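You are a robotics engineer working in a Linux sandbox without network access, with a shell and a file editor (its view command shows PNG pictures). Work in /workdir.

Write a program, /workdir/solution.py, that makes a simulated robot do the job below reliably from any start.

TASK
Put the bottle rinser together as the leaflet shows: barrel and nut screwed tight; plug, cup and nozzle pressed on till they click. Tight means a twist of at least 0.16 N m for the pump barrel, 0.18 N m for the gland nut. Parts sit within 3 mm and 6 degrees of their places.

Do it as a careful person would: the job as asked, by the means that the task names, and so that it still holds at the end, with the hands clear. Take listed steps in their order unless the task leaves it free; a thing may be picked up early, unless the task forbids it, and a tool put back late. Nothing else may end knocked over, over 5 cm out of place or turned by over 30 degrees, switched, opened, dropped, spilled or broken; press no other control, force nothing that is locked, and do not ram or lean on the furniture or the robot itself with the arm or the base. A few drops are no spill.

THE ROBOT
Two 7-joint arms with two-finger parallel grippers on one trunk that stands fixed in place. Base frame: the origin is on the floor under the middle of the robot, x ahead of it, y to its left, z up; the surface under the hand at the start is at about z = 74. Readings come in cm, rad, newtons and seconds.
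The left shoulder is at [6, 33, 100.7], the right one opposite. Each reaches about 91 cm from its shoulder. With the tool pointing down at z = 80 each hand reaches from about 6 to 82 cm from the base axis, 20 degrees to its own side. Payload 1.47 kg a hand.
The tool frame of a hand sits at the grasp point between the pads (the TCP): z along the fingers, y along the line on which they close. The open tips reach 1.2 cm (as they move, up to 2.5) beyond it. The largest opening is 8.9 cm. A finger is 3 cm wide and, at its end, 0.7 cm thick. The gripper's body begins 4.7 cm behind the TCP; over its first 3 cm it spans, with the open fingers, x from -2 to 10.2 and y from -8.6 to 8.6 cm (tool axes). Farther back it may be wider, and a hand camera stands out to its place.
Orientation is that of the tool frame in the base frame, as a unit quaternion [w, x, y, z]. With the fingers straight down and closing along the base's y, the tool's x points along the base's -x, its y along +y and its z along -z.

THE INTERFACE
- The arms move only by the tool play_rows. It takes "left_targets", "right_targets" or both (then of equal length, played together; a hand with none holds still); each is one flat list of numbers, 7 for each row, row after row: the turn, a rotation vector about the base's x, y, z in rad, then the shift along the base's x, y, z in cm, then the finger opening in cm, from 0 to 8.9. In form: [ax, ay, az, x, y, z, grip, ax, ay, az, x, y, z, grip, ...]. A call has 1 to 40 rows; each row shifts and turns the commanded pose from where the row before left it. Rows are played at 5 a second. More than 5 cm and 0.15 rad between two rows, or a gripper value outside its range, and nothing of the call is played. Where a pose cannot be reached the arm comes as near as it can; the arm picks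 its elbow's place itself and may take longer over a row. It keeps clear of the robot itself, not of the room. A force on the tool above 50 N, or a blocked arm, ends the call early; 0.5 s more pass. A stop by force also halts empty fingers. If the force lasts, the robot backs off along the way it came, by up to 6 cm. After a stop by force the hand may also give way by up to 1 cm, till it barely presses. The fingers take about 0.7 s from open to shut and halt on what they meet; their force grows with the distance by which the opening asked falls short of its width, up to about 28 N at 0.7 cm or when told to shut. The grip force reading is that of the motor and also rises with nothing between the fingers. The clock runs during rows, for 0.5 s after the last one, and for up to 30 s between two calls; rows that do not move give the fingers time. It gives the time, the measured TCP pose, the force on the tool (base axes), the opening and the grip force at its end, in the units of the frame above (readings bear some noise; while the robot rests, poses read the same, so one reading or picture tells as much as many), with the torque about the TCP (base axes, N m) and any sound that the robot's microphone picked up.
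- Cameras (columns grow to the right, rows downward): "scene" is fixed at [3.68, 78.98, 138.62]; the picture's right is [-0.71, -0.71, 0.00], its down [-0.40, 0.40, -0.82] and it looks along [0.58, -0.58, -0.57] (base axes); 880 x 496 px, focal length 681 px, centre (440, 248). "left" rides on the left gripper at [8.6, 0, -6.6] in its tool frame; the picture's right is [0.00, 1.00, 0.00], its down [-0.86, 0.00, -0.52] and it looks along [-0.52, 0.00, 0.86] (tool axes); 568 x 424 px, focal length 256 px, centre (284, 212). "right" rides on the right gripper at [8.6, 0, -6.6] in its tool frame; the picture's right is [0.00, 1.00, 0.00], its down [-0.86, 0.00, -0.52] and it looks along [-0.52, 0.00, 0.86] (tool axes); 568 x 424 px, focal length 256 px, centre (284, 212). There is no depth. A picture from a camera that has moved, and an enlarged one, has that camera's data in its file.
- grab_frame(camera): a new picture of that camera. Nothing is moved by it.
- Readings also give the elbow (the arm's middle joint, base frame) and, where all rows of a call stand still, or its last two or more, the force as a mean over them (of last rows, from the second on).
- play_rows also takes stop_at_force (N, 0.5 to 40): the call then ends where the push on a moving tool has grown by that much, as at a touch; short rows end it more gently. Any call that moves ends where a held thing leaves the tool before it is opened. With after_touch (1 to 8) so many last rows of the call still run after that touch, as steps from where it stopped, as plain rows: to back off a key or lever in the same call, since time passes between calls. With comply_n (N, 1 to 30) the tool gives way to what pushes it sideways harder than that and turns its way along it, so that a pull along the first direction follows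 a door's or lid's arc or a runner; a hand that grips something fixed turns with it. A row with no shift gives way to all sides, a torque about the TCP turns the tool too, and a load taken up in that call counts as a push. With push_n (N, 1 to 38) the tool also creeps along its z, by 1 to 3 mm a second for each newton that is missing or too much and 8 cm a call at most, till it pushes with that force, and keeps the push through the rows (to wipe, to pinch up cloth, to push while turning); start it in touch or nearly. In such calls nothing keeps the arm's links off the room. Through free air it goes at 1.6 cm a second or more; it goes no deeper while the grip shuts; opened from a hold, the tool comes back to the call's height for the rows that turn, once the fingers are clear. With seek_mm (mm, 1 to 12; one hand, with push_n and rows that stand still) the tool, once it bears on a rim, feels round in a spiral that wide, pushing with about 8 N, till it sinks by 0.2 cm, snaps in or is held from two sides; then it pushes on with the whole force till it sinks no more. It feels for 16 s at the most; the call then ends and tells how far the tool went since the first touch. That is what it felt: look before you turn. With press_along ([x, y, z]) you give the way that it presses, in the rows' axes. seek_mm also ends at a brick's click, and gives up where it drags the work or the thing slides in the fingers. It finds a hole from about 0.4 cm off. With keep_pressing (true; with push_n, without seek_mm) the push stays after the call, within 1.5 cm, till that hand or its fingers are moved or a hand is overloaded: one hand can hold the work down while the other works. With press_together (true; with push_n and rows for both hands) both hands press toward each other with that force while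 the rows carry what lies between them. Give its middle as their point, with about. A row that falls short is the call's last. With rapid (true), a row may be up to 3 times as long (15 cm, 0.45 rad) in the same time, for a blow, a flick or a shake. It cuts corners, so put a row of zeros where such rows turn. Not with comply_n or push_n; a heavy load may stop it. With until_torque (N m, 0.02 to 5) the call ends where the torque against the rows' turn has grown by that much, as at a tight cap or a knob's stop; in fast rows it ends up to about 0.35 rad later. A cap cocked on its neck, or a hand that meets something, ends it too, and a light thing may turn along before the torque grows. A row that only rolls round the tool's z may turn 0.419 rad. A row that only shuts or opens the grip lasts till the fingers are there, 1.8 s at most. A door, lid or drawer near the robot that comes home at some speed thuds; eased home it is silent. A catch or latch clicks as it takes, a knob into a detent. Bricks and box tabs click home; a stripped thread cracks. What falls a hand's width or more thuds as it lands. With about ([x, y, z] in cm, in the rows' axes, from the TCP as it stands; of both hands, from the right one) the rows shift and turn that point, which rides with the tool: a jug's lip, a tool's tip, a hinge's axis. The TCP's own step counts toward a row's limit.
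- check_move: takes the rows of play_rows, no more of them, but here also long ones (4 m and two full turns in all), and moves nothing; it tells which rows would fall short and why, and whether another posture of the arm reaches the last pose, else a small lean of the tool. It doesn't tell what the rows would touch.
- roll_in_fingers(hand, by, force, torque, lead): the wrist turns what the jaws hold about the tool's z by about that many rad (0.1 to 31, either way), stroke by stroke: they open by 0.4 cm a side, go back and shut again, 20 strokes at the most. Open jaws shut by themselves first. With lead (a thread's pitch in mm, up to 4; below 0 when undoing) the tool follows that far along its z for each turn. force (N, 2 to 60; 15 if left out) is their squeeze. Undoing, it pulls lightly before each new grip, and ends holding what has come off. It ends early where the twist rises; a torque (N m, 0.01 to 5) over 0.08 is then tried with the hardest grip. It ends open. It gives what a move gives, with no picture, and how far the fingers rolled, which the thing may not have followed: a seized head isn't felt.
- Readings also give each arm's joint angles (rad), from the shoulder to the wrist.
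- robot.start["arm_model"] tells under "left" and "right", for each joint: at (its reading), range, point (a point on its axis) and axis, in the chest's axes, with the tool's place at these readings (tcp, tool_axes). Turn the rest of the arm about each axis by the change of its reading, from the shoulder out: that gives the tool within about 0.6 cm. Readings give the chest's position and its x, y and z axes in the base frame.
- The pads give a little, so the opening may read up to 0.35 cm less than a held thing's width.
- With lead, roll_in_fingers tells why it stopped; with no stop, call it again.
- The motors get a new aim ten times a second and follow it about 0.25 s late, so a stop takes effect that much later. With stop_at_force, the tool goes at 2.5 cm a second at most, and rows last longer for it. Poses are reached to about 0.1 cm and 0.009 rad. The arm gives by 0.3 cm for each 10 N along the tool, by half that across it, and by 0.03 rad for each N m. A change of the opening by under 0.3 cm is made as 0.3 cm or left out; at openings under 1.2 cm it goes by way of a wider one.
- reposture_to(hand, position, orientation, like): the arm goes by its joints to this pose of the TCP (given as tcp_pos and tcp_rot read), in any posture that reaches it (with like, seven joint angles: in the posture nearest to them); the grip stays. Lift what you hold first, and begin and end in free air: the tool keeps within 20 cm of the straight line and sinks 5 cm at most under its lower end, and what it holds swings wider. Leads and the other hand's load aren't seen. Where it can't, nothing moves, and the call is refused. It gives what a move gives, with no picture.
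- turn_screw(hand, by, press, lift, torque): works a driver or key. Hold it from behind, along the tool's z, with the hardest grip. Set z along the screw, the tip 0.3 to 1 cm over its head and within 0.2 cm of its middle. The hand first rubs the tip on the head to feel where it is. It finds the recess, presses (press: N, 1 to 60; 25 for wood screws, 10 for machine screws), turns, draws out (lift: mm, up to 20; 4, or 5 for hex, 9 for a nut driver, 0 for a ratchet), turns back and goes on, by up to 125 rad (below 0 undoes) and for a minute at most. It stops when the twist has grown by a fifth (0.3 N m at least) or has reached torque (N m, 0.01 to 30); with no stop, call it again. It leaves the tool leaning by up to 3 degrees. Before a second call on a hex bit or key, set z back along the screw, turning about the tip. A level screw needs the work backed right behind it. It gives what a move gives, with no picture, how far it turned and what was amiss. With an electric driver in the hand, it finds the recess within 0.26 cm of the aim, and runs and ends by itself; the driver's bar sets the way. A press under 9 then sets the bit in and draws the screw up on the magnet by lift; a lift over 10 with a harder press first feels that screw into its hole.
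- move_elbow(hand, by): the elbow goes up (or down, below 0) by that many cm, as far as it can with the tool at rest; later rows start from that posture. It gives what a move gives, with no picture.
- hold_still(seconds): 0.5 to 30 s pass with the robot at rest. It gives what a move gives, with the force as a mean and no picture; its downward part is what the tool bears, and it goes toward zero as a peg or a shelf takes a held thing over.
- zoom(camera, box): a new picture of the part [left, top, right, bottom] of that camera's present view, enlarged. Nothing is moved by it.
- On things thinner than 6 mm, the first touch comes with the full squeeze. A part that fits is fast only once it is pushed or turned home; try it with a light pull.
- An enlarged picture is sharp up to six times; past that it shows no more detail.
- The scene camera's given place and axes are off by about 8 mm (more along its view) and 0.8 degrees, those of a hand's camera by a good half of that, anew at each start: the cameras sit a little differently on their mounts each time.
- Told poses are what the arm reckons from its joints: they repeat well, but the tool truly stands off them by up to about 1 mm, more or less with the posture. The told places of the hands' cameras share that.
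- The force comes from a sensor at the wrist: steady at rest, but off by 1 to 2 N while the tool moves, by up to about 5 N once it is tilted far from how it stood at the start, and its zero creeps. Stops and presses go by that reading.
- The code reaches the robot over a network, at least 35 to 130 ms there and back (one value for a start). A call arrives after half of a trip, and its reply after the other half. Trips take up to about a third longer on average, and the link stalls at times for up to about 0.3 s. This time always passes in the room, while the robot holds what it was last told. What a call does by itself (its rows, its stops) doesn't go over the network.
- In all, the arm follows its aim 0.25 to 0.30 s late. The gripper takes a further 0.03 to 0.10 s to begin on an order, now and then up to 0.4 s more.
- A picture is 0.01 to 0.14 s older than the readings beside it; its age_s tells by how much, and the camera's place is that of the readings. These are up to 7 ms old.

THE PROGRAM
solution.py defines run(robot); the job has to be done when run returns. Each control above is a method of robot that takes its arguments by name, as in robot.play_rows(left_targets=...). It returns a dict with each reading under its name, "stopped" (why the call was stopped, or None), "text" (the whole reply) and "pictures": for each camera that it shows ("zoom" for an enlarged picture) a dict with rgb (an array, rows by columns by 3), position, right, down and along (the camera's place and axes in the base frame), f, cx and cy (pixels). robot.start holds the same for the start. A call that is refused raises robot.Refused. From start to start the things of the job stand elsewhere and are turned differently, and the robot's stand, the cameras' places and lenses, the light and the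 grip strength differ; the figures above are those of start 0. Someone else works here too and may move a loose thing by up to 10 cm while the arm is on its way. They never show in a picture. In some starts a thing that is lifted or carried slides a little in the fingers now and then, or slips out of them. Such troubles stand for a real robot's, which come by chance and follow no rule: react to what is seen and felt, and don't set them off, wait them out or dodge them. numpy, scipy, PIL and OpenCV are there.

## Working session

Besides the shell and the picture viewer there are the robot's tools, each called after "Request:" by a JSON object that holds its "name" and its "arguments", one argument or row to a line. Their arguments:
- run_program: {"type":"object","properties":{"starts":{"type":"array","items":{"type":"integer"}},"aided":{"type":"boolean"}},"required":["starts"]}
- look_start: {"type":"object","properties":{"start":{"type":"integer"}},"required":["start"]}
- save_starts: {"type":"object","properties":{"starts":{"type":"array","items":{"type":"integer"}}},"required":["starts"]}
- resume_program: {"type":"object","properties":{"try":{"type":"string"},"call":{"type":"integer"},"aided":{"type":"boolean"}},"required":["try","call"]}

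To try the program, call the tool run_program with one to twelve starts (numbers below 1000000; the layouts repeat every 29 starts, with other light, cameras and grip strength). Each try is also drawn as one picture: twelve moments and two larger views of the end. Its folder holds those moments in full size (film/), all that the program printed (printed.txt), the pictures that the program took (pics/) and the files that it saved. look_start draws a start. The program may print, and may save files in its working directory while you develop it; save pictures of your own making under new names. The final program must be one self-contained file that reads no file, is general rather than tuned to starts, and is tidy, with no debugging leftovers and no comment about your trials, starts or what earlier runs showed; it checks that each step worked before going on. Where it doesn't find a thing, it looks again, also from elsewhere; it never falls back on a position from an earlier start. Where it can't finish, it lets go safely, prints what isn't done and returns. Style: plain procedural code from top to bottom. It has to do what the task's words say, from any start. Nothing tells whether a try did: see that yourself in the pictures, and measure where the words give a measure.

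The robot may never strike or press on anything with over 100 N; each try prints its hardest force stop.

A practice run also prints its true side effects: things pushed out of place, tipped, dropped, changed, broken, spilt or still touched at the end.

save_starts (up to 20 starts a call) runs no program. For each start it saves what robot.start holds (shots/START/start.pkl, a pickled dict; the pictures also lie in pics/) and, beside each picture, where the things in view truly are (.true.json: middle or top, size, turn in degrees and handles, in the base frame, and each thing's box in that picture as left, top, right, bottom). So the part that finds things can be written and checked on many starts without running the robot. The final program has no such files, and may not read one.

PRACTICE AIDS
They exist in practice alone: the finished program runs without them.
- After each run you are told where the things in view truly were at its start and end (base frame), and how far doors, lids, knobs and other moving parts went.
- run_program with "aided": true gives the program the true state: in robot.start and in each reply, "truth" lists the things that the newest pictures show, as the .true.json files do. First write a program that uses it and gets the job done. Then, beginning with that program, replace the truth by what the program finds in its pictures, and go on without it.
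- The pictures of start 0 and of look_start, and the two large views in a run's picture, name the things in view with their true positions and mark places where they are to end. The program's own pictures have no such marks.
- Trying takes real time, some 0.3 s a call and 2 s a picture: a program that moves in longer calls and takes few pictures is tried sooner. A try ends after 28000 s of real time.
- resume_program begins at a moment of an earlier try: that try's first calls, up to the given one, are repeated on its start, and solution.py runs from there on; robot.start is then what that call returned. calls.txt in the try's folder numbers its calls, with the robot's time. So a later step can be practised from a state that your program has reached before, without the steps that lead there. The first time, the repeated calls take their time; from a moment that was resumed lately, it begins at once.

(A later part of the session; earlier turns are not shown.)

View /workdir/tmp/a157.png

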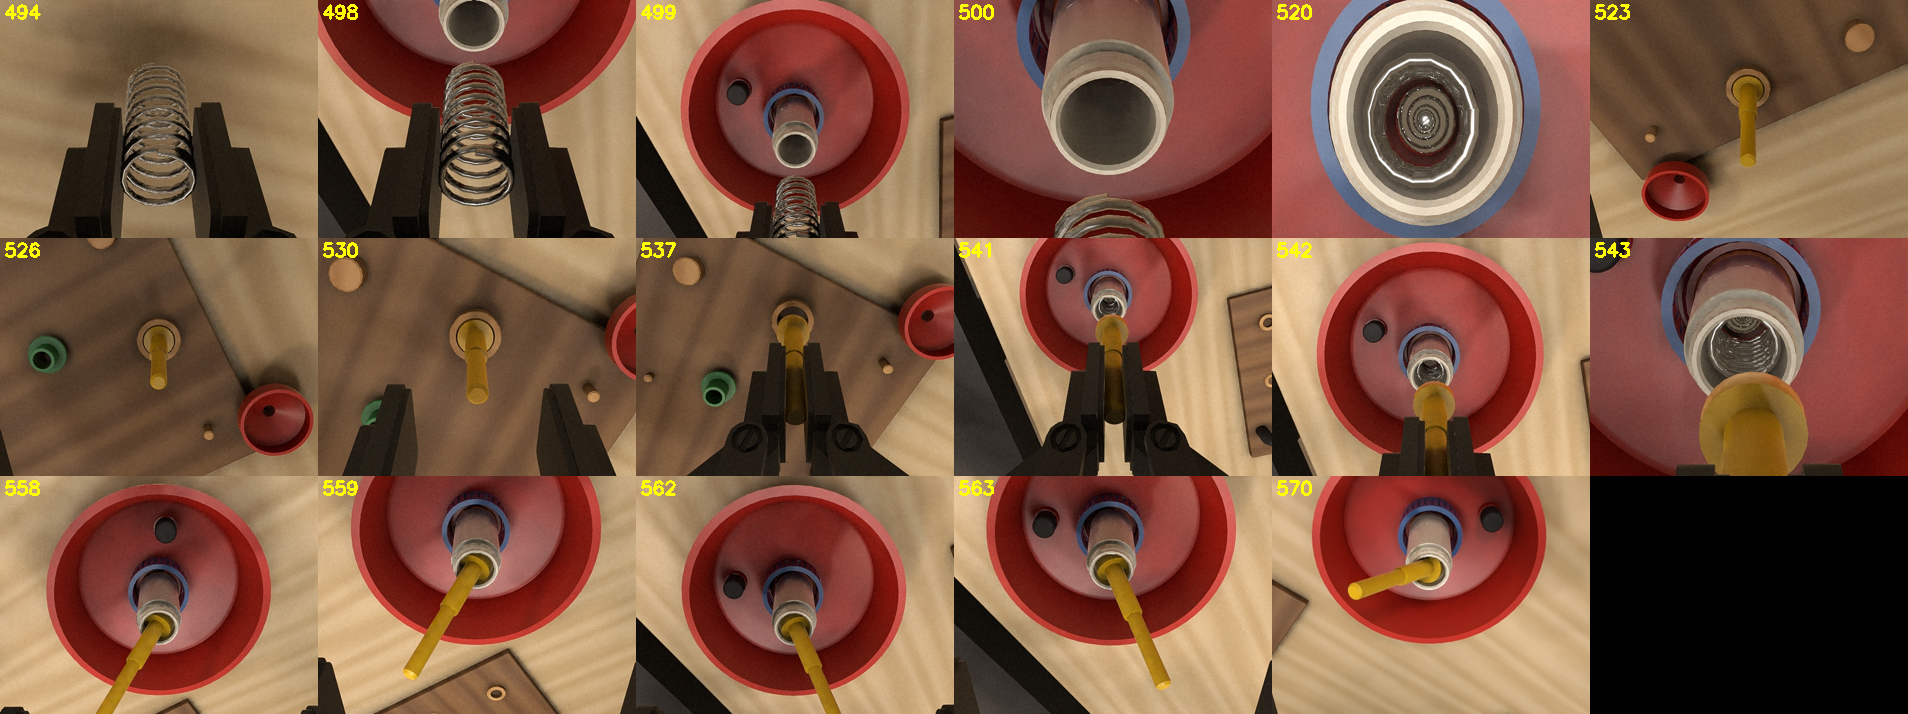

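View /workdir/tmp/b.png

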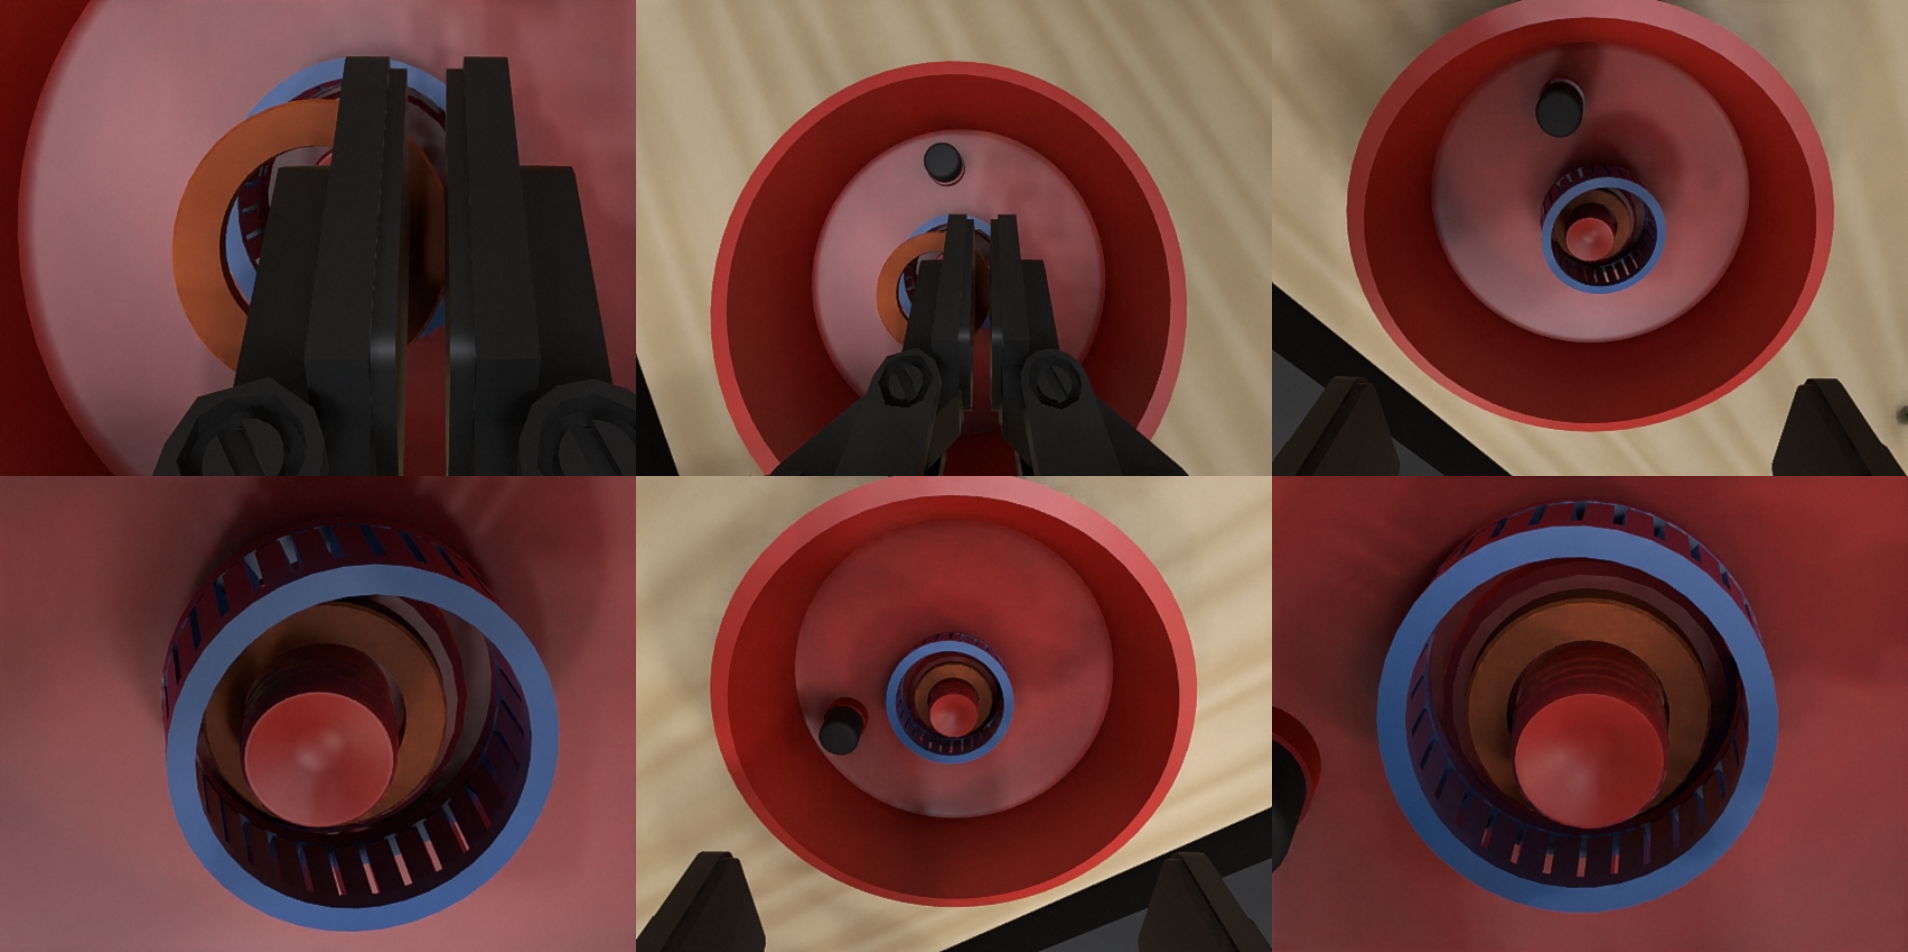

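```bash
cd /workdir && cat dev/trace.py; cat dev/tools.py | head -40; ls runs/*/log.txt | awk -F/ '{print $2}' | cut -c1-3 | uniq -c | tail -12; cat src/b_arm*
```

```text
# ======================== development tracer
import traceback as _tb
cv2.setNumThreads(1)
_N={'rinser bowl':'bowl','strainer ring':'strainer','seal ring':'seal','valve ball':'ball','guide bush':'bush','drip grid':'grid','drain plug':'plug','pump barrel':'barrel','gland nut':'nut','bottle cup':'cup','spray nozzle':'nozzle'}
TR={}; _SH=[]; _LAST=[]; _AG=[]
def _f(x,n=2): return '['+' '.join(f'{v:.{n}f}' for v in np.ravel(x))+']'
def _P(T): return 'None' if T is None else f'{_f(T[:3,3])} t{np.degrees(tilt_of(T)):.1f}'
def _err(n,T): return f' err{_f(middle_of(n,T)-TR[n]["centre"])} tt{TR[n]["tilt"]}' if n in TR and T is not None else ''
def shot(v,items,label):
    im=overlay(v,items); im=cv2.resize(im,(378,282),interpolation=cv2.INTER_AREA); cv2.putText(im,f'{rig.ncall} {label}',(4,16),0,0.5,(255,255,0),1,cv2.LINE_AA)
    _os.makedirs('dbg',exist_ok=True); _Im.fromarray(im).save(f'dbg/{rig.ncall:04d}_{len(_SH)%10}_{label.replace(" ","_")}.jpg',quality=85); _SH.append(0)
def _wrap(name):
    def deco(w):
        f=globals()[name]; globals()[name]=lambda *a,**k:w(f,*a,**k)
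    return deco
@_wrap('call')
def _(f,control,**a):
    rig.ncall=getattr(rig,'ncall',0)+1; r=f(control,**a)
    if isinstance(r.get('truth'),list):
        for t in r['truth']: TR[_N.get(t['name'],t['name'])]=t
    h=a.get('hand') or ('left' if 'left_targets' in a else 'right' if 'right_targets' in a else None)
    ex=[l for l in r['text'].split('\n') if l.startswith(('heard','stopped')) or 'short' in l]
    if h and getattr(rig,'_v',0): log('      .',control,h,_f(r[h+'_tcp_pos']),r[h+'_finger_gap'],r[h+'_finger_force'],_f(r[h+'_contact_force'],1),TR.get('seal',{}).get('centre'))
    if h and (ex or control=='reposture_to'): log('      ',control,h,{k:v for k,v in a.items() if k in('push_n','stop_at_force','until_torque')},_f(r[h+'_tcp_pos']),' | '.join(ex).replace('; the commanded pose is now the measured one','').replace('the force on the tool changed by as much as was asked','touch')[:200])
    return r
@_wrap('zoom_on')
def _(f,*a): v=f(*a); _LAST.append(v); del _LAST[:-6]; return v
@_wrap('agreement')
def _(f,*a): s=f(*a); _AG.append((s,a)); del _AG[:-60]; return s
@_wrap('travel')
def _(f,hand,goal,*a):
    f(hand,goal,*a); j=posture_for(hand,goal); d=joints_of(hand)-j; e=difference(tool_pose(hand),goal)
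    if abs(d[[4,6]]).max()>0.7 or np.linalg.norm(e[3:])>0.4 or np.linalg.norm(e[:3])>0.03: log('      posture',hand,_f(joints_of(hand),1),'planned',_f(j,1),'off',_f(e))
@_wrap('calibrate')
def _(f,hand,bowl,count):
    m=rig.mount[hand]
    try: b=f(hand,bowl,count)
    finally: log('  calib',hand,_f(difference(rig.mount[hand],m)*np.repeat([57.3,1],3)),'agree',_f([s for s,_ in _AG[-count:]]))
    log('    bowl',_P(b)+_err('bowl',b)); return b
@_wrap('find_parts')
def _(f,views):
    t=_tm.process_time(); f(views); log(f'  parts {_tm.process_time()-t:.0f}s',' '.join(f'{n}{_f(middle_of(n,p)[:2],0)}'+(f'!{np.linalg.norm(middle_of(n,p)-TR[n]["centre"]):.1f}' if n in TR and np.linalg.norm(middle_of(n,p)-TR[n]["centre"])>1 else '') for n,p in rig.loose.items()),'missing',[n for n in COLOURS if n not in rig.loose and n not in rig.fitted])
    _pk.dump([{**vars(v),'blurred':{}} for v in views],open(f'survey{rig.surveys}.pkl','wb')) if rig.surveys>1 else None
_LOC=[]
@_wrap('locate')
def _(f,n,vs): r=f(n,vs); _LOC[:]=[r,vs]; return r
@_wrap('look_closely')
def _(f,n,g):
    vs=f(n,g); p=rig.loose[n] if vs else None
    log('  look',n,_P(p)+_err(n,p),'scores',_f([s for s,_ in _LOC[0][:3]]))
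    for v in _LOC[1]: shot(v,[(n,p)] if vs else [],'look '+n)
    if not vs: _pk.dump([{**vars(v),'blurred':{}} for v in _LOC[1]],open(f'miss{rig.ncall}.pkl','wb'))
    return vs
@_wrap('take')
def _(f,n,hand,held,tool,views):
    log('  take',n,hand,f'pitch {pitch_of(held):.2f} lean {np.degrees(np.arccos(-tool[2,2].clip(-1,1))):.0f} roll {np.degrees(tool[2,1]):.0f} clear {clearance(tool,openings_for(n)[0],obstacles(n)):.2f}',_f(held[:3,3])); f(n,hand,held,tool,views)
@_wrap('lift_out')
def _(f,n,p): r=f(n,p); log('  lift out',n,_P(p),r); return r
@_wrap('is_held')
def _(f,hand):
    n,h0=rig.held[hand]; _AG.clear()
    try: return f(hand)
    finally:
        h=rig.held[hand][1]
        if _AG: s,a=max(_AG,key=lambda x:x[0]); shot(a[2],[(n,a[1])],'held '+n)
        log('    held',n,'gap',opening_of(hand),rig.reading[hand+'_finger_force'],'moved',_f(middle_of(n,h)-middle_of(n,h0)),f'{np.degrees(pitch_of(h)-pitch_of(h0)):.1f}deg agree',_f([s for s,_ in _AG]))
@_wrap('put_down')
def _(f,hand,place): n=rig.held[hand][0]; f(hand,place); log('  put down',n,_P(rig.loose[n]),f'low {lowest_of(n,rig.loose[n]):.2f}')
@_wrap('hover')
def _(f,hand,n):
    b=rig.bowl; _AG.clear(); f(hand,n); log('    hover',n,'bowl moved',_f((rig.bowl-b)[:2,3]),f'{_AG[-1][0]:.2f}' if _AG else '')
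@_wrap('see_guide')
def _(f,hand,n):
    _AG.clear(); m=f(hand,n); rig._mid=m
    if _AG: s,a=max(_AG,key=lambda x:x[0]); shot(a[2],[(a[0],a[1],a[3])],'guide '+n); log('    guide',n,_f((m-over_seat(n,0))[:2]),_f([s for s,_ in _AG]))
    return m
@_wrap('enter')
def _(f,h,n,aside): r=f(h,n,aside); log('  enter',n,aside,r,_P(shifted(held_pose(h),-rig._mid)),'F',_f(rig.reading[h+'_mean force'],1)); return r
@_wrap('shift_seal')
def _(f,p):
    log('  shift seal',_P(p)); r=f(p); log('  shifted seal',r,_P(rig.loose['seal'])); return r
@_wrap('make_room')
def _(f,n): log('  make room',n,neighbours_of(n,rig.loose[n])); return f(n)
@_wrap('note_fall')
def _(f,h): n=rig.held[h][0]; p=held_pose(h); f(h); log('  fell',n,_P(p),'fitted' if n in rig.fitted else 'loose')
@_wrap('align')
def _(f,hand,goal,point,*a):
    c=rig.ncall; f(hand,goal,point,*a); e=np.linalg.norm((carry(tool_pose(hand),point)-carry(goal,point))[:2])
    if rig.ncall-c>10 or e>0.06: log('      align',(rig.ncall-c)//2,f'{e:.3f}')
@_wrap('inspect')
def _(f,n,g):
    p=f(n,g); ag=_AG[-2*len(g):]; k=int(np.argmax([ag[2*i][0]+ag[2*i+1][0] for i in range(len(g))]))
    for s,a in ag[2*k:2*k+2]: shot(a[2],[(n,a[1],a[3])],'check '+n)
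    log('  inspect',n,_P(p and None if False else (None if p is None else shifted(p,-(rig.drain if n=='plug' else 0*UP)))),_f([s for s,_ in ag[2*k:2*k+2]]),'true',_f(np.array(TR[n]['centre'])-TR['bowl']['centre']+[0,0,3-height_of(n)/2],1) if n in TR and 'bowl' in TR else ''); return p
@_wrap('see_screwed')
def _(f,hand,n):
    try: f(hand,n)
    finally:
        s,a=max(_AG[-3:],key=lambda x:x[0]); log('    screwed',n,_f(rig.fitted.get(n,0)),f't{np.degrees(tilt_of(a[1])):.1f} {s:.2f}',_f(rig.bowl[:2,3])); shot(a[2],[(a[0],a[1],a[3])],'screw '+n)
_TW=[]; _TZ=[]
@_wrap('twist_on')
def _(f,*a): t=f(*a); _TW.append(t); _TZ.append(tool_pose(a[0])[2,3]); return t
@_wrap('tighten')
def _(f,*a): _TW.clear(); _TZ.clear(); t=f(*a); log('  tighten',f'{t:.2f}',_f(np.array(_TW)-_TW[0]),'z',_f(np.array(_TZ)-_TZ[0],1)); return t
@_wrap('press')
def _(f,h,n): z=tool_pose(h)[2,3]; r=f(h,n); log('  press',r,f'{tool_pose(h)[2,3]-z:.2f}'); return r
@_wrap('shows_in_bore')
def _(f,v,n): r=f(v,n); shot(v,[],'bore '+n); _pk.dump(({**vars(v),'blurred':{}},rig.bowl),open(f'bore_{n}_{rig.ncall}.pkl','wb')); log('  bore',n,r); return r
@_wrap('find_drain')
def _(f,views): f(views); log('  drain',_f(rig.drain),f'{np.linalg.norm(rig.drain):.2f}',_f([s for s,_ in _AG[-2:]]))
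def print(*a): log('!!',*a); __builtins__['print'](*a) if isinstance(__builtins__,dict) else __builtins__.print(*a)
_SKIP=('robot','reading','ncall')
@_wrap('persist')
def _(f,step,*a):
    log('==',step.__name__,*a,f'cpu {_tm.process_time():.0f}')
    if a and step is not park: _pk.dump({k:(v.astype(np.float16) if k=='ground' and False else v) for k,v in vars(rig).items() if k not in('robot',) and k!='reading'}|{'reading':{k:v for k,v in rig.reading.items() if k!='pictures'}},__import__('gzip').open(f'ck_{a[0]}.pkl','wb',1))
    return f(step,*a)
_run=run
def run(robot):
    global STEPS
    try:
        if globals().get('RESUME'):
            d,n=RESUME; vars(rig).update(_pk.load(__import__('gzip').open(f'/workdir/runs/{d}/ck_{n}.pkl'))); rig.robot=robot
            steps=list(STEPS)[[s for s,_ in STEPS].index(n):]
            for s,fn in steps:
                if not persist(fn,s) or s==globals().get('UNTIL'): break
        else:
            if globals().get('UNTIL'): STEPS=STEPS[:[s for s,_ in STEPS].index(UNTIL)+1]
            _run(robot)
    except Exception: log('CRASH',_tb.format_exc()); raise
    log('END',f'cpu {_tm.process_time():.0f}')
@_wrap('has_caught')
def _(f,h,n): _AG.clear(); r=f(h,n); log('  caught',n,r,_f([s for s,_ in _AG]),_f([a[1][2,3] for _,a in _AG])); return r

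# ======================== development helpers
import pickle as _pk, time as _tm, os as _os, re as _re
from PIL import Image as _Im
np.set_printoptions(precision=3,suppress=True,linewidth=200)
_LOG=[]
def log(*a):
    t=rig.reading.get('time',0) if hasattr(rig,'reading') else 0
    with open('log.txt','a') as f: f.write(' '.join(map(str,(f'[{t:.0f}s #{getattr(rig,"ncall",0)}]',*a)))+'\n')
def overlay(view,items,name=None):
    im=view.rgb.copy()
    for it in items:
        P,_=edges_in(view,*it)
        for u in project(view,P): cv2.circle(im,(int(u[0]*16),int(u[1]*16)),10,(0,255,255),-1,cv2.LINE_AA,4)
    if name: _Im.fromarray(im).save(name+'.jpg',quality=90)
    return im
def keep(view,name):
    d=dict(vars(view)); d['blurred']={}; _pk.dump(d,open(name+'.pkl','wb'))
def loadview(f): return SimpleNamespace(**_pk.load(open(f,'rb')))
def brief(r,h):
    ex=[l for l in r['text'].split('\n') if not l.startswith(('chest','left_','right_','time','left joints','right joints'))]
    return f"{h} p{np.array(r[h+'_tcp_pos'])} F{r.get(h+'_mean force',r[h+'_contact_force'])} M{r[h+'_torque']} gap {r[h+'_finger_gap']} {r[h+'_finger_force']} "+' | '.join(ex)
def sheet(ims,path,cols=3,scale=1):
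    ims=[cv2.resize(i,(int(568*scale),int(424*scale)),interpolation=cv2.INTER_AREA) for i in ims]
    while len(ims)%cols: ims.append(np.zeros_like(ims[0]))
    _Im.fromarray(np.vstack([np.hstack(ims[j:j+cols]) for j in range(0,len(ims),cols)])).save(path)
      1 053
      1 054
      1 057
      1 058
      1 059
      1 061
      1 062
      1 063
      1 064
      1 065
      1 066
      2 068

# ---------------------------------------------------------------- arms

def call(control, **arguments):
    reply = getattr(rig.robot, control)(**arguments)
    rig.reading.update(reply)
    rig.clicks += "snap" in reply["text"]
    return reply


def tool_pose(hand):
    w, x, y, z = rig.reading[hand + "_tcp_rot"]
    return frame(rig.reading[hand + "_tcp_pos"], Rotation.from_quat([x, y, z, w]).as_matrix())


def opening_of(hand):
    return rig.reading[hand + "_finger_gap"]


def joints_of(hand):
    return np.array(rig.reading[hand + "_joint angles"])


def shoulder_of(hand):
    return carry(rig.chest, rig.arms[hand]["point"][0])


def arm_pose(hand, joints):
    """The tool's pose, and a point on and the direction of each joint's axis."""
    arm = rig.arms[hand]
    axes, origin = rig.chest[:3, :3], rig.chest[:3, 3]
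    points, directions = [], []
    for point, axis, change in zip(arm["point"], arm["axis"], joints - arm["at"]):
        points.append(origin + axes @ point)
        directions.append(axes @ axis)
        axes = axes @ turn(axis * change)
        origin = points[-1] - axes @ point
    tool = frame(origin + axes @ arm["tcp"], axes @ arm["tool_axes"].T)
    return tool, np.array(points), np.array(directions)


def flange_of(hand, tool):
    """The way from the shoulder to the wrist."""
    return tool[:3, 3] - 24.7 * tool[:3, 2] - shoulder_of(hand)


def within_reach(hand, tool):
    return np.linalg.norm(flange_of(hand, tool)) < 73


def posture_for(hand, goal):
    """Joint angles with the elbow up that reach the goal with room to spare, or None."""
    arm = rig.arms[hand]
    sense = np.sign(arm["axis"][0][2])
    flange = flange_of(hand, goal)
    if not within_reach(hand, goal):
        return None
    joints = np.array([sense * np.arctan2(flange[1], flange[0]), 0.4, 0, 1.6, 0, 1.1, 0])
    axes = arm_pose(hand, joints)[0][:3, :3]
    joints[6] = sense * np.arctan2(goal[:3, 0] @ axes[:, 1], goal[:3, 0] @ axes[:, 0])
    for _ in range(30):
        tool, points, directions = arm_pose(hand, joints)
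        error = np.r_[goal[:3, 3] - tool[:3, 3], 20 * turn_vector(goal[:3, :3] @ tool[:3, :3].T)]
        if np.abs(error).max() < 0.02:
            break
        slopes = np.r_[np.cross(directions, tool[:3, 3] - points).T, 20 * directions.T]
        eased = slopes * [1, 1, 0.02, 1, 0.2, 1, 1]
        step = eased.T @ np.linalg.solve(slopes @ eased.T + 0.1 * np.eye(6), error)
        joints += step * min(1, 0.4 / max(np.abs(step).max(), 1e-9))
    else:
        return None
    joints[6] = (joints[6] + np.pi) % (2 * np.pi) - np.pi
    spare = np.minimum(joints - arm["range"][:, 0], arm["range"][:, 1] - joints)
    if spare.min() < 0.15 or joints[3] < 0.7 or abs(joints[4]) > 1.9:
        return None
    return joints


def difference(pose, other):
    """The turn and the shift that take the other pose to this one."""
    return np.r_[turn_vector(pose[:3, :3] @ other[:3, :3].T), pose[:3, 3] - other[:3, 3]]


def after_row(pose, row):
    return frame(pose[:3, 3] + row[3:6], turn(row[:3]) @ pose[:3, :3])


def rows_through(hand, poses, step):
    rows, last = [], rig.aim[hand]
    for pose in poses:
        change = difference(pose, last)
        count = max(np.linalg.norm(change[3:]) / step, np.linalg.norm(change[:3]) / 0.14, 1)
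        count = int(np.ceil(count))
        rows += [np.r_[change / count, rig.grip[hand]]] * count
        last = pose
    return rows


def reset_aim(hand):
    rig.aim[hand], rig.aim_weight[hand] = tool_pose(hand), 0.5


def play(hand, rows, **options):
    """Plays rows of one hand and keeps track of the pose that the arm aims at."""
    for first in range(0, len(rows), 40):
        batch = rows[first:first + 40]
        reply = call("play_rows", **{hand + "_targets": np.ravel(batch).tolist()}, **options)
        for row in batch:
            rig.aim[hand] = after_row(rig.aim[hand], row)
        off = np.linalg.norm(difference(tool_pose(hand), rig.aim[hand]) * np.repeat([15, 1], 3))
        if reply["stopped"] or "push_n" in options or off > 0.7:
            reset_aim(hand)
        if reply["stopped"]:
            break
    return reply


def move(hand, goal, step=3.5, **options):
    return play(hand, rows_through(hand, [goal], step), **options)


def rest(hand, seconds=0.5):
    """Lets the arm settle; gives the force on the tool. The readings refine the arm's aim."""
    force = np.array(call("hold_still", seconds=seconds)[hand + "_mean force"])
    rig.aim_weight[hand] = min(rig.aim_weight[hand] + 1, 4)
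    off = difference(tool_pose(hand), rig.aim[hand])
    rig.aim[hand] = after_row(rig.aim[hand], off / rig.aim_weight[hand])
    return force


def still_rows(hand, count):
    return [np.r_[np.zeros(6), rig.grip[hand]]] * count


def set_grip(hand, opening):
    rig.grip[hand] = float(np.clip(opening, 0, OPEN))
    return play(hand, still_rows(hand, 2))


def reposture(hand, goal, joints):
    x, y, z, w = Rotation.from_matrix(goal[:3, :3]).as_quat().tolist()
    call("reposture_to", hand=hand, position=goal[:3, 3].tolist(), orientation=[w, x, y, z],
         like=joints.tolist())
    reset_aim(hand)
```

```bash
cd /workdir && cat src/e_room* | sed -n 60,207p; sed -n 46,72p src/g_handle*; grep -n -A12 "fetch.*plunger" runs/067_start116/log.txt | cut -c1-260 | head -50
```

```text
        rise = max(rise, cloud[:, 2].max() - points[over, 2].min(initial=1e3))
    return rise + margin


def moving_points(hand, wider):
    """Points of the hand and of what it holds, in the tool frame."""
    clouds = [hand_points(round(opening, 1))[::5] for opening in (opening_of(hand), wider)]
    return np.concatenate(clouds + ([points_of(*rig.held[hand])] if rig.held[hand] else []))


def in_range(hand, pose):
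    """The pose, shifted level so that the wrist is neither too far out nor too near the trunk."""
    away = flange_of(hand, pose)
    too_far = np.linalg.norm(away[:2]) - np.sqrt(max(72 ** 2 - max(away[2], 14) ** 2, 0))
    return shifted(pose, [max(NEAREST - away[0], 0), 0, 0] - max(too_far, 0) * unit(away * [1, 1, 0]))


def way_over(hand, goal, joints, opening):
    """Poses that lead up, across over everything and down to the goal.

    The wrist turns the way that its joints allow, and does so well in front of the leaflet.
    """
    start, first, cloud = rig.aim[hand], joints_of(hand), moving_points(hand, opening)
    distance = np.linalg.norm((goal - start)[:2, 3])
    count = int(max(np.abs(joints - first).max() / 0.25, distance / 3)) + 1
    shares = np.linspace(0, 1, count + 1)
    axes = [start[:3, :3]] + [arm_pose(hand, first + share * (joints - first))[0][:3, :3]
                              for share in shares[1:-1]] + [goal[:3, :3]]
    line = [in_range(hand, frame(start[:3, 3] + share * (goal - start)[:3, 3], turned))
            for share, turned in zip(shares, axes)]
    ways = []
    for limit in (200, 66, 56):
        way = [start] + [shifted(pose, [min(limit - pose[0, 3], 0), 0, 0]) for pose in line] + [goal]
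        level = max(pose[2, 3] + rise_needed(carry(pose, cloud)) for pose in way)
        if distance > 6:
            level = max(level, TABLE + 9 - min((cloud @ turned[2]).min() for turned in axes))
        ways.append((level - 0.02 * min(limit, 76), way, level))
        if level < TABLE + 17:
            break
    _, way, level = min(ways, key=lambda option: option[0])
    way = [shifted(pose, UP * max(level - pose[2, 3], 0)) for pose in way]
    return way[:1] + [pose for last, pose in zip(way, way[1:]) if np.abs(pose - last).max() > 1e-3]


def go(hand, poses, step=3.5, **options):
    """A move that must not be stopped."""
    if poses and play(hand, rows_through(hand, poses, step), **options)["stopped"]:
        raise Trouble(f"the {hand} hand was stopped: {rig.reading['stopped']}")


def unwind(hand, goal, joints):
    """Brings the arm into a good posture: high over the goal, or else at any free place it gets to."""
    rise(hand, TABLE + 26)
    high, now = in_range(hand, shifted(goal, UP * max(TABLE + 26 - goal[2, 3], 0))), tool_pose(hand)
    aside = [frame([x, y * SIDE[hand], TABLE + 26], pose[:3, :3])
             for x, y in ((46, 18), (48, 26), (42, 34)) for pose in (now, goal)]
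    others = [(pose, posture_for(hand, pose)) for pose in (now, *aside, parking_pose(hand))]
    for pose, like in [(high, joints)] + [other for other in others if other[1] is not None]:
        try:
            return reposture(hand, pose, like)
        except rig.robot.Refused:
            continue
    raise Trouble(f"the {hand} arm finds no way to a good posture")


def travel(hand, goal, opening=None):
    """Takes the hand to the goal, changing its opening once it is up; the other makes room first."""
    if rig.working not in (None, hand):
        park(rig.working)
    rig.working, joints = hand, posture_for(hand, goal)
    if joints is None:
        raise Trouble(f"the {hand} hand can't reach a pose")
    opening = rig.grip[hand] if opening is None else opening
    way = way_over(hand, goal, joints, opening)
    if way[0][2, 3] > rig.aim[hand][2, 3] + 0.1:
        go(hand, way[:1], 2.5)
    rig.grip[hand] = opening
    go(hand, way[1:] or way, 3.0 if rig.held[hand] else 4.5)
    short = np.linalg.norm(difference(tool_pose(hand), way[-1]) * np.repeat([15, 1], 3))
    if short > 2 or abs(joints_of(hand)[4] - joints[4]) > 1.8:
        unwind(hand, way[-1], joints)
        go(hand, way_over(hand, goal, joints, opening))
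    if np.abs(rig.aim[hand] - goal).max() > 1e-3:
        go(hand, [goal], 2.5, **({"stop_at_force": 10} if rig.held[hand] else {}))


def rise(hand, level):
    go(hand, [shifted(rig.aim[hand], UP * max(level - rig.aim[hand][2, 3], 0))], 2.5)


def parking_pose(hand):
    return pointing_down([28, 42 * SIDE[hand], TABLE + 26], 1.4 * SIDE[hand])


def park(hand):
    """Takes the empty hand aside, and brings its elbow back if that has swung far round."""
    rig.working, pose = None, parking_pose(hand)
    travel(hand, pose, OPEN)
    if abs(joints_of(hand)[0] - posture_for(hand, pose)[0]) > 1.3:
        reposture(hand, pose, posture_for(hand, pose))
    rig.working = None


def effort(hand, tool):
    """A rough price for holding the tool so: far out, close in, across, turned round, after a change."""
    away = flange_of(hand, tool)
    facing = unit(away[:2]) @ unit(tool[:2, 0])
    return (max(np.linalg.norm(away) - 62, 0) / 30 + max(NEAREST - away[0], 0) / 8
            + max(-SIDE[hand] * tool[1, 3] - 5, 0) / 15 + 0.1 * (1 - facing) + 0.5 * (facing < -0.85)
            + 0.3 * (rig.working not in (None, hand)))


def awkwardness(joints):
    """A price for a wrist that is near the end of its turn, straight or bent backward."""
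    return max(abs(joints[6]) - 2.4, 0) + np.clip(0.3 - joints[5], 0, 0.4) + max(abs(joints[4]) - 1.2, 0)


def cheapest_first(options, surcharge):
    """Yields options, given as (price, ...), by their price plus a surcharge that is slow to
    work out; a surcharge of None rules an option out. After mishaps chance has a say, too."""
    queue = sorted((option[0] + 0.25 * rig.mishaps * rig.chance.random(), index, False)
                   for index, option in enumerate(options))
    while queue:
        price, index, final = heapq.heappop(queue)
        if final:
            yield options[index][1:]
        elif (more := surcharge(*options[index][1:])) is not None:
            heapq.heappush(queue, (price + more, index, True))


def approach_of(tool):
    """The way that is nearest to straight up and slides the pads along themselves."""
    return unit(UP - tool[2, 1] * tool[:3, 1])


def tightness(hand, tool, openings, points):
    """A price for how narrowly the hand gets to this pose, or None if it doesn't."""
    room = 1.0
    for back in (0, 1, 2.5, 5):
        room = min(room, clearance(shifted(tool, back * approach_of(tool)), openings[0], points))
        if room < 0.1:
            return None
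    joints = posture_for(hand, tool)
    if joints is None or posture_for(hand, shifted(tool, 7 * approach_of(tool))) is None:
        return None
    if clearance(tool, openings[1], np.zeros((0, 3))) < 0.1:
        return None
    return 3 * max(0.45 - room, 0) + awkwardness(joints)
            for pitch in pitches for aside in asides for higher in (0, 0.1)]


def spare_holds(name, pitches):
    return [(0.3 * index + 0.4 * abs(aside) + 0.5 * (0.9 - depth), hold_of(name, pitch, level, aside, depth))
            for index, level in enumerate(SPARE_LEVELS[name]) for pitch in pitches
            for aside in (0, -0.65, 0.65, -1.05, 1.05) for depth in (0.9, 0.5, 0.22)]


def openings_for(name):
    """The fingers' opening on their way to the part, and on it."""
    width = GRIPS[name][0]
    return width + (1.0 if name == "seal" else rig.leeway), SQUEEZED_TO.get(name, width)


def dip_of(name, pose, tool):
    """How far the finger tips or the camera reach below the level that the part lies on."""
    shut = openings_for(name)[1]
    corners = [(x, y * (shut / 2 + 0.7), tip_reach(shut)) for x in (-1.5, 1.5) for y in (-1, 1)]
    return max(lowest_of(name, pose) - carry(tool, corners + [(11.5, 0, -5)])[:, 2].min(), 0)


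def stays_up(name, pose, tool):
    return dip_of(name, pose, tool) < 0.05


def grasps_of(name, pose, holds):grep: runs/067_start116/log.txt: No such file or directory
```

```bash
cd /workdir && grep -h "enter plunger" runs/0[3-6]*/log.txt | cut -c1-150 | awk '{print}' | sed 's/^\[[^]]*\]//' | sort -k9 | head -120; echo; grep -h "inspect plunger" runs/0[3-6]*/log.txt | sed 's/^\[[^]]*\]//' | awk '{print $6}' | sort | uniq -c | sort -k2 | tr '\n' ' '
```

```text
   enter plunger [0. 0.] True [0.02 0.06 7.72] t0.0 F [-0.2 -1.2 1.5]
   enter plunger [0. 0.] True [-0.00 0.01 7.72] t0.0 F [0.4 -0.7 1.0]
   enter plunger [0. 0.] True [0.01 -0.02 7.75] t0.1 F [-0.1 -0.6 -0.0]
   enter plunger [0. 0.] True [0.01 0.05 7.70] t0.1 F [-0.2 -0.0 0.7]
   enter plunger [0. 0.] True [0.05 0.01 7.69] t0.1 F [-0.2 -0.5 0.4]
   enter plunger [0. 0.] True [0.04 0.02 7.73] t0.1 F [-0.3 -0.1 0.2]
   enter plunger [0. 0.] True [-0.02 0.08 7.68] t0.1 F [-0.3 0.3 0.3]
   enter plunger [0. 0.] True [0.03 0.02 7.75] t0.1 F [-0.4 0.2 1.9]
   enter plunger [0. 0.] True [0.01 0.04 9.16] t0.1 F [-0.5 -0.8 -0.5]
   enter plunger [0. 0.] True [0.02 -0.02 7.75] t0.1 F [-0.7 -0.4 2.6]
   enter plunger [0. 0.] True [0.01 0.04 7.75] t0.1 F [-0.9 -0.2 0.5]
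   enter plunger [0. 0.] True [0.00 -0.02 7.74] t0.1 F [0.2 0.4 0.0]
   enter plunger [0. 0.] True [0.03 0.01 7.69] t0.1 F [0.3 -0.1 1.1]
   enter plunger [0. 0.] True [0.04 -0.01 7.73] t0.1 F [0.3 -0.5 0.1]
   enter plunger (0, 0) True [0.03 0.05 7.75] t0.2 F [-0.2 -0.1 0.2]
   enter plunger [0. 0.] True [0.01 0.02 7.72] t0.2 F [-0.2 0.3 2.4]
   enter plunger (0, 0) True [-0.04 -0.03 7.78] t0.2 F [-0.2 0.7 0.5]
   enter plunger [0. 0.] True [-0.03 0.02 7.61] t0.2 F [-0.3 -0.5 -0.1]
   enter plunger [0. 0.] True [0.02 0.06 7.71] t0.2 F [-0.3 0.0 0.1]
   enter plunger (0, 0) True [0.01 0.02 7.76] t0.2 F [-0.4 0.3 -0.9]
   enter plunger [0. 0.] True [-0.01 0.03 7.80] t0.2 F [-0.5 -1.4 -0.2]
   enter plunger (0, 0) True [0.01 -0.00 7.73] t0.2 F [-0.6 0.0 0.5]
   enter plunger [0. 0.] True [0.05 -0.02 7.72] t0.2 F [-0.7 0.1 0.0]
   enter plunger [0. 0.] True [0.03 0.02 7.76] t0.2 F [-0.8 -0.3 1.6]
   enter plunger [0. 0.] True [0.02 0.05 7.72] t0.2 F [-0.8 0.5 0.9]
   enter plunger [0. 0.] True [0.03 -0.04 7.73] t0.2 F [-1.1 0.2 0.6]
   enter plunger [0. 0.] True [0.03 0.02 7.81] t0.2 F [0.0 0.7 0.6]
   enter plunger [0. 0.] True [0.03 0.03 7.72] t0.2 F [0.1 -0.6 3.1]
   enter plunger [0. 0.] True [0.03 -0.00 7.70] t0.2 F [0.2 -1.2 1.8]
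   enter plunger [0. 0.] True [-0.01 0.04 7.71] t0.2 F [0.2 0.6 3.8]
   enter plunger (0, 0) True [-0.02 -0.07 7.68] t0.2 F [0.3 0.2 2.2]
   enter plunger (0, 0) True [0.01 0.03 7.72] t0.2 F [0.4 0.5 1.3]
   enter plunger [0. 0.] True [-0.07 -0.01 7.90] t0.2 F [0.6 0.2 1.0]
   enter plunger (0, 0) True [-0.00 0.03 7.73] t0.2 F [0.7 0.1 -0.3]
   enter plunger [0. 0.] True [0.00 0.03 7.75] t0.2 F [0.9 0.3 0.2]
   enter plunger [0. 0.] True [-0.02 -0.01 7.71] t0.3 F [-0.1 -0.2 -0.1]
   enter plunger [0. 0.] True [0.06 -0.01 7.71] t0.3 F [-0.1 -0.2 0.2]
   enter plunger (0, 0) True [0.04 -0.01 7.69] t0.3 F [-0.4 -0.2 0.9]
   enter plunger [0. 0.] True [0.01 0.03 7.70] t0.3 F [-0.6 -0.2 0.2]
   enter plunger [0. 0.] True [-0.02 -0.02 7.73] t0.3 F [-1.2 -0.1 -0.0]
   enter plunger [0. 0.] True [0.01 0.00 7.87] t0.3 F [0.5 -0.1 0.6]
   enter plunger [0. 0.] True [0.05 0.03 7.76] t0.4 F [-0.1 -0.0 0.1]
   enter plunger [0. 0.] True [0.02 -0.00 7.72] t0.4 F [-0.8 -1.3 -0.7]

      1 t0.0      11 t0.1      15 t0.2      16 t0.3       4 t0.4       3 t0.5       2 true 
```

```bash
cd /workdir && grep -H -B1 "enter seal" runs/04*/log.txt runs/05*/log.txt runs/06*/log.txt | grep -E "enter seal|touch" | sed 's/runs.//; s/.log.txt.\[[^]]*\]//' | cut -c1-170 | tail -70; grep -h "inspect strainer" runs/0[4-6]*/log.txt | sed 's/^\[[^]]*\]//' | tail -30
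```

```text
042_start34   enter seal [0. 0.] True [-0.03 0.02 3.14] t0.2 F [-0.8 -0.3 0.0]
042_start35        play_rows left {'stop_at_force': 3} [35.36 1.27 80.05] stopped in row 2 (left hand): touch; the commanded pose now lies on the row's line, as far along
042_start35   enter seal [0. 0.] True [0.00 0.02 3.20] t0.2 F [2.0 1.4 -0.3]
042_start38        play_rows right {'stop_at_force': 3} [36.30 0.62 80.08] stopped in row 2 (right hand): touch; the commanded pose now lies on the row's line, as far alo
042_start38   enter seal [0. 0.] True [0.05 0.01 3.33] t0.0 F [0.2 -0.1 0.3]
042_start41        play_rows left {'stop_at_force': 3} [36.26 9.99 80.06] stopped in row 2 (left hand): touch; the commanded pose now lies on the row's line, as far along
042_start41   enter seal [0. 0.] True [-0.01 0.02 3.32] t0.2 F [0.8 -0.2 0.4]
042_start42   enter seal [0. 0.] True [-0.03 -0.02 3.21] t0.3 F [-0.8 -0.1 0.3]
042_start44   enter seal [0. 0.] True [-0.03 -0.01 3.15] t0.0 F [-2.0 -1.0 2.9]
042_start45   enter seal [0. 0.] True [-0.01 -0.01 3.23] t0.3 F [-0.4 -0.4 0.1]
042_start46   enter seal [0. 0.] True [-0.01 -0.01 3.26] t0.3 F [1.1 2.0 0.2]
042_start47        play_rows left {'stop_at_force': 3} [38.36 1.47 80.03] stopped in row 2 (left hand): touch; the commanded pose now lies on the row's line, as far along
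042_start47   enter seal [0. 0.] True [0.02 0.02 3.21] t0.2 F [-2.9 -0.1 1.0]
042_start48   enter seal [0. 0.] True [-0.07 -0.02 3.24] t0.2 F [0.1 0.4 -0.2]
044_start58   enter seal [0. 0.] True [-0.03 0.02 3.17] t0.2 F [0.0 -0.5 -0.4]
044_start59        play_rows left {'stop_at_force': 3} [33.36 8.74 80.06] stopped in row 2 (left hand): touch; the commanded pose now lies on the row's line, as far along
044_start59   enter seal [0. 0.] True [-0.02 0.00 3.35] t0.2 F [0.5 0.1 1.1]
044_start60   enter seal [0. 0.] True [-0.02 -0.00 3.20] t0.3 F [-0.5 -0.7 0.4]
044_start61   enter seal [0. 0.] True [-0.02 0.00 3.18] t0.1 F [-1.9 -1.1 1.3]
044_start62   enter seal [0. 0.] True [0.06 0.01 3.18] t0.2 F [0.1 0.6 -0.9]
044_start65   enter seal [0. 0.] True [0.03 -0.00 3.18] t0.2 F [0.3 2.1 0.0]
044_start66        play_rows left {'stop_at_force': 3} [33.40 -6.29 80.10] stopped in row 2 (left hand): touch; the commanded pose now lies on the row's line, as far alon
044_start66   enter seal [0. 0.] True [0.05 -0.04 3.32] t0.1 F [-0.4 -0.3 0.1]
044_start68   enter seal [0. 0.] True [-0.03 0.05 3.16] t0.1 F [0.2 0.1 0.5]
044_start69   enter seal [0. 0.] True [-0.02 -0.01 3.25] t0.1 F [0.2 0.2 -0.4]
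044_start72        play_rows left {'stop_at_force': 3} [35.25 1.22 79.99] stopped in row 2 (left hand): touch; the commanded pose now lies on the row's line, as far along
044_start72   enter seal [0. 0.] True [-0.05 -0.06 3.38] t0.2 F [0.4 0.0 -0.7]
047_start25   enter seal [0. 0.] True [0.01 0.05 3.19] t0.1 F [0.5 0.2 -0.0]
047_start27   enter seal [0. 0.] True [0.04 0.06 3.24] t0.1 F [0.3 -1.0 0.7]
048_start27   enter seal [0. 0.] True [0.01 0.02 3.20] t0.3 F [-0.4 -0.8 0.2]
049_start25   enter seal [0. 0.] True [0.03 -0.03 3.27] t0.1 F [0.0 0.4 0.1]
057_start100   enter seal [0. 0.] True [-0.01 -0.01 3.22] t0.3 F [0.3 0.8 1.7]
061_start128        play_rows left {'stop_at_force': 3} [35.87 7.94 80.05] stopped in row 2 (left hand): touch; the commanded pose now lies on the row's line, as far alon
061_start128   enter seal [0. 0.] True [-0.03 0.01 3.44] t0.2 F [0.6 0.3 0.7]
063_start128   enter seal [0. 0.] True [-0.04 -0.01 3.20] t0.3 F [0.2 -0.4 0.4]
066_start128   enter seal [0. 0.] True [-0.04 -0.03 3.20] t0.3 F [0.6 0.1 0.9]
068_start117   enter seal [0. 0.] True [-0.03 0.01 3.18] t0.3 F [-0.4 -0.4 -0.3]
068_start122   enter seal [0. 0.] True [0.00 -0.01 3.21] t0.2 F [-0.7 -0.1 2.0]
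   inspect strainer [-0.07 0.06 0.80] t0.1 [0.73 0.71] true [0.0 0.1 0.8]
   inspect strainer [0.02 0.04 0.84] t0.4 [0.75 0.76] true [0.0 0.1 0.8]
   inspect strainer [0.06 -0.05 0.83] t0.2 [0.80 0.77] true [0.1 -0.1 0.8]
   inspect strainer [0.09 0.01 0.83] t0.2 [0.84 0.83] true [0.0 0.0 0.8]
   inspect strainer [0.04 -0.03 0.79] t0.1 [0.82 0.87] true [0.1 0.0 0.8]
   inspect strainer [-0.00 0.05 0.80] t0.2 [0.88 0.88] true [0.0 0.1 0.8]
   inspect strainer [0.03 -0.07 0.81] t0.2 [0.82 0.77] true [0.0 0.0 0.8]
   inspect strainer [0.00 0.06 0.80] t0.5 [0.75 0.86] true [0.0 0.0 0.8]
   inspect strainer [0.01 -0.02 0.78] t0.3 [0.88 0.87] true [0.0 0.0 0.8]
   inspect strainer [0.02 0.04 0.77] t0.5 [0.82 0.82] true [0.0 0.0 0.8]
   inspect strainer [0.04 -0.05 0.83] t0.2 [0.82 0.82] true [0.0 0.0 0.8]
   inspect strainer [0.02 -0.06 0.84] t0.1 [0.81 0.75] true [0.0 0.0 0.8]
   inspect strainer [0.03 -0.04 0.84] t0.3 [0.80 0.77] true [0.0 0.0 0.8]
   inspect strainer [0.03 -0.07 0.82] t0.0 [0.81 0.79] true [0.0 -0.1 0.8]
   inspect strainer [0.03 -0.05 0.78] t0.3 [0.90 0.90] true [0.1 -0.1 0.8]
   inspect strainer [0.06 0.02 0.85] t0.2 [0.68 0.77] true [0.0 0.0 0.8]
   inspect strainer [0.00 0.06 0.79] t0.1 [0.77 0.79] true [0.0 0.1 0.8]
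   inspect strainer [0.02 -0.02 0.79] t0.2 [0.83 0.85] true [0.0 0.0 0.8]
   inspect strainer [0.00 -0.02 0.83] t0.1 [0.71 0.70] true [0.0 0.0 0.8]
   inspect strainer [-0.03 -0.06 0.78] t0.3 [0.75 0.73] true [0.0 -0.1 0.8]
   inspect strainer [0.04 0.00 0.82] t0.1 [0.89 0.88] true [0.0 0.1 0.8]
   inspect strainer [-0.02 0.03 0.81] t0.0 [0.88 0.88] true [-0.1 0.0 0.8]
   inspect strainer [0.09 -0.01 0.84] t0.2 [0.74 0.69] true [0.1 0.0 0.8]
   inspect strainer [0.05 -0.02 0.80] t0.2 [0.80 0.79] true [0.0 0.0 0.8]
   inspect strainer [0.01 0.06 0.81] t0.1 [0.86 0.86] true 
   inspect strainer [0.07 -0.07 0.83] t0.2 [0.80 0.81] true 
```

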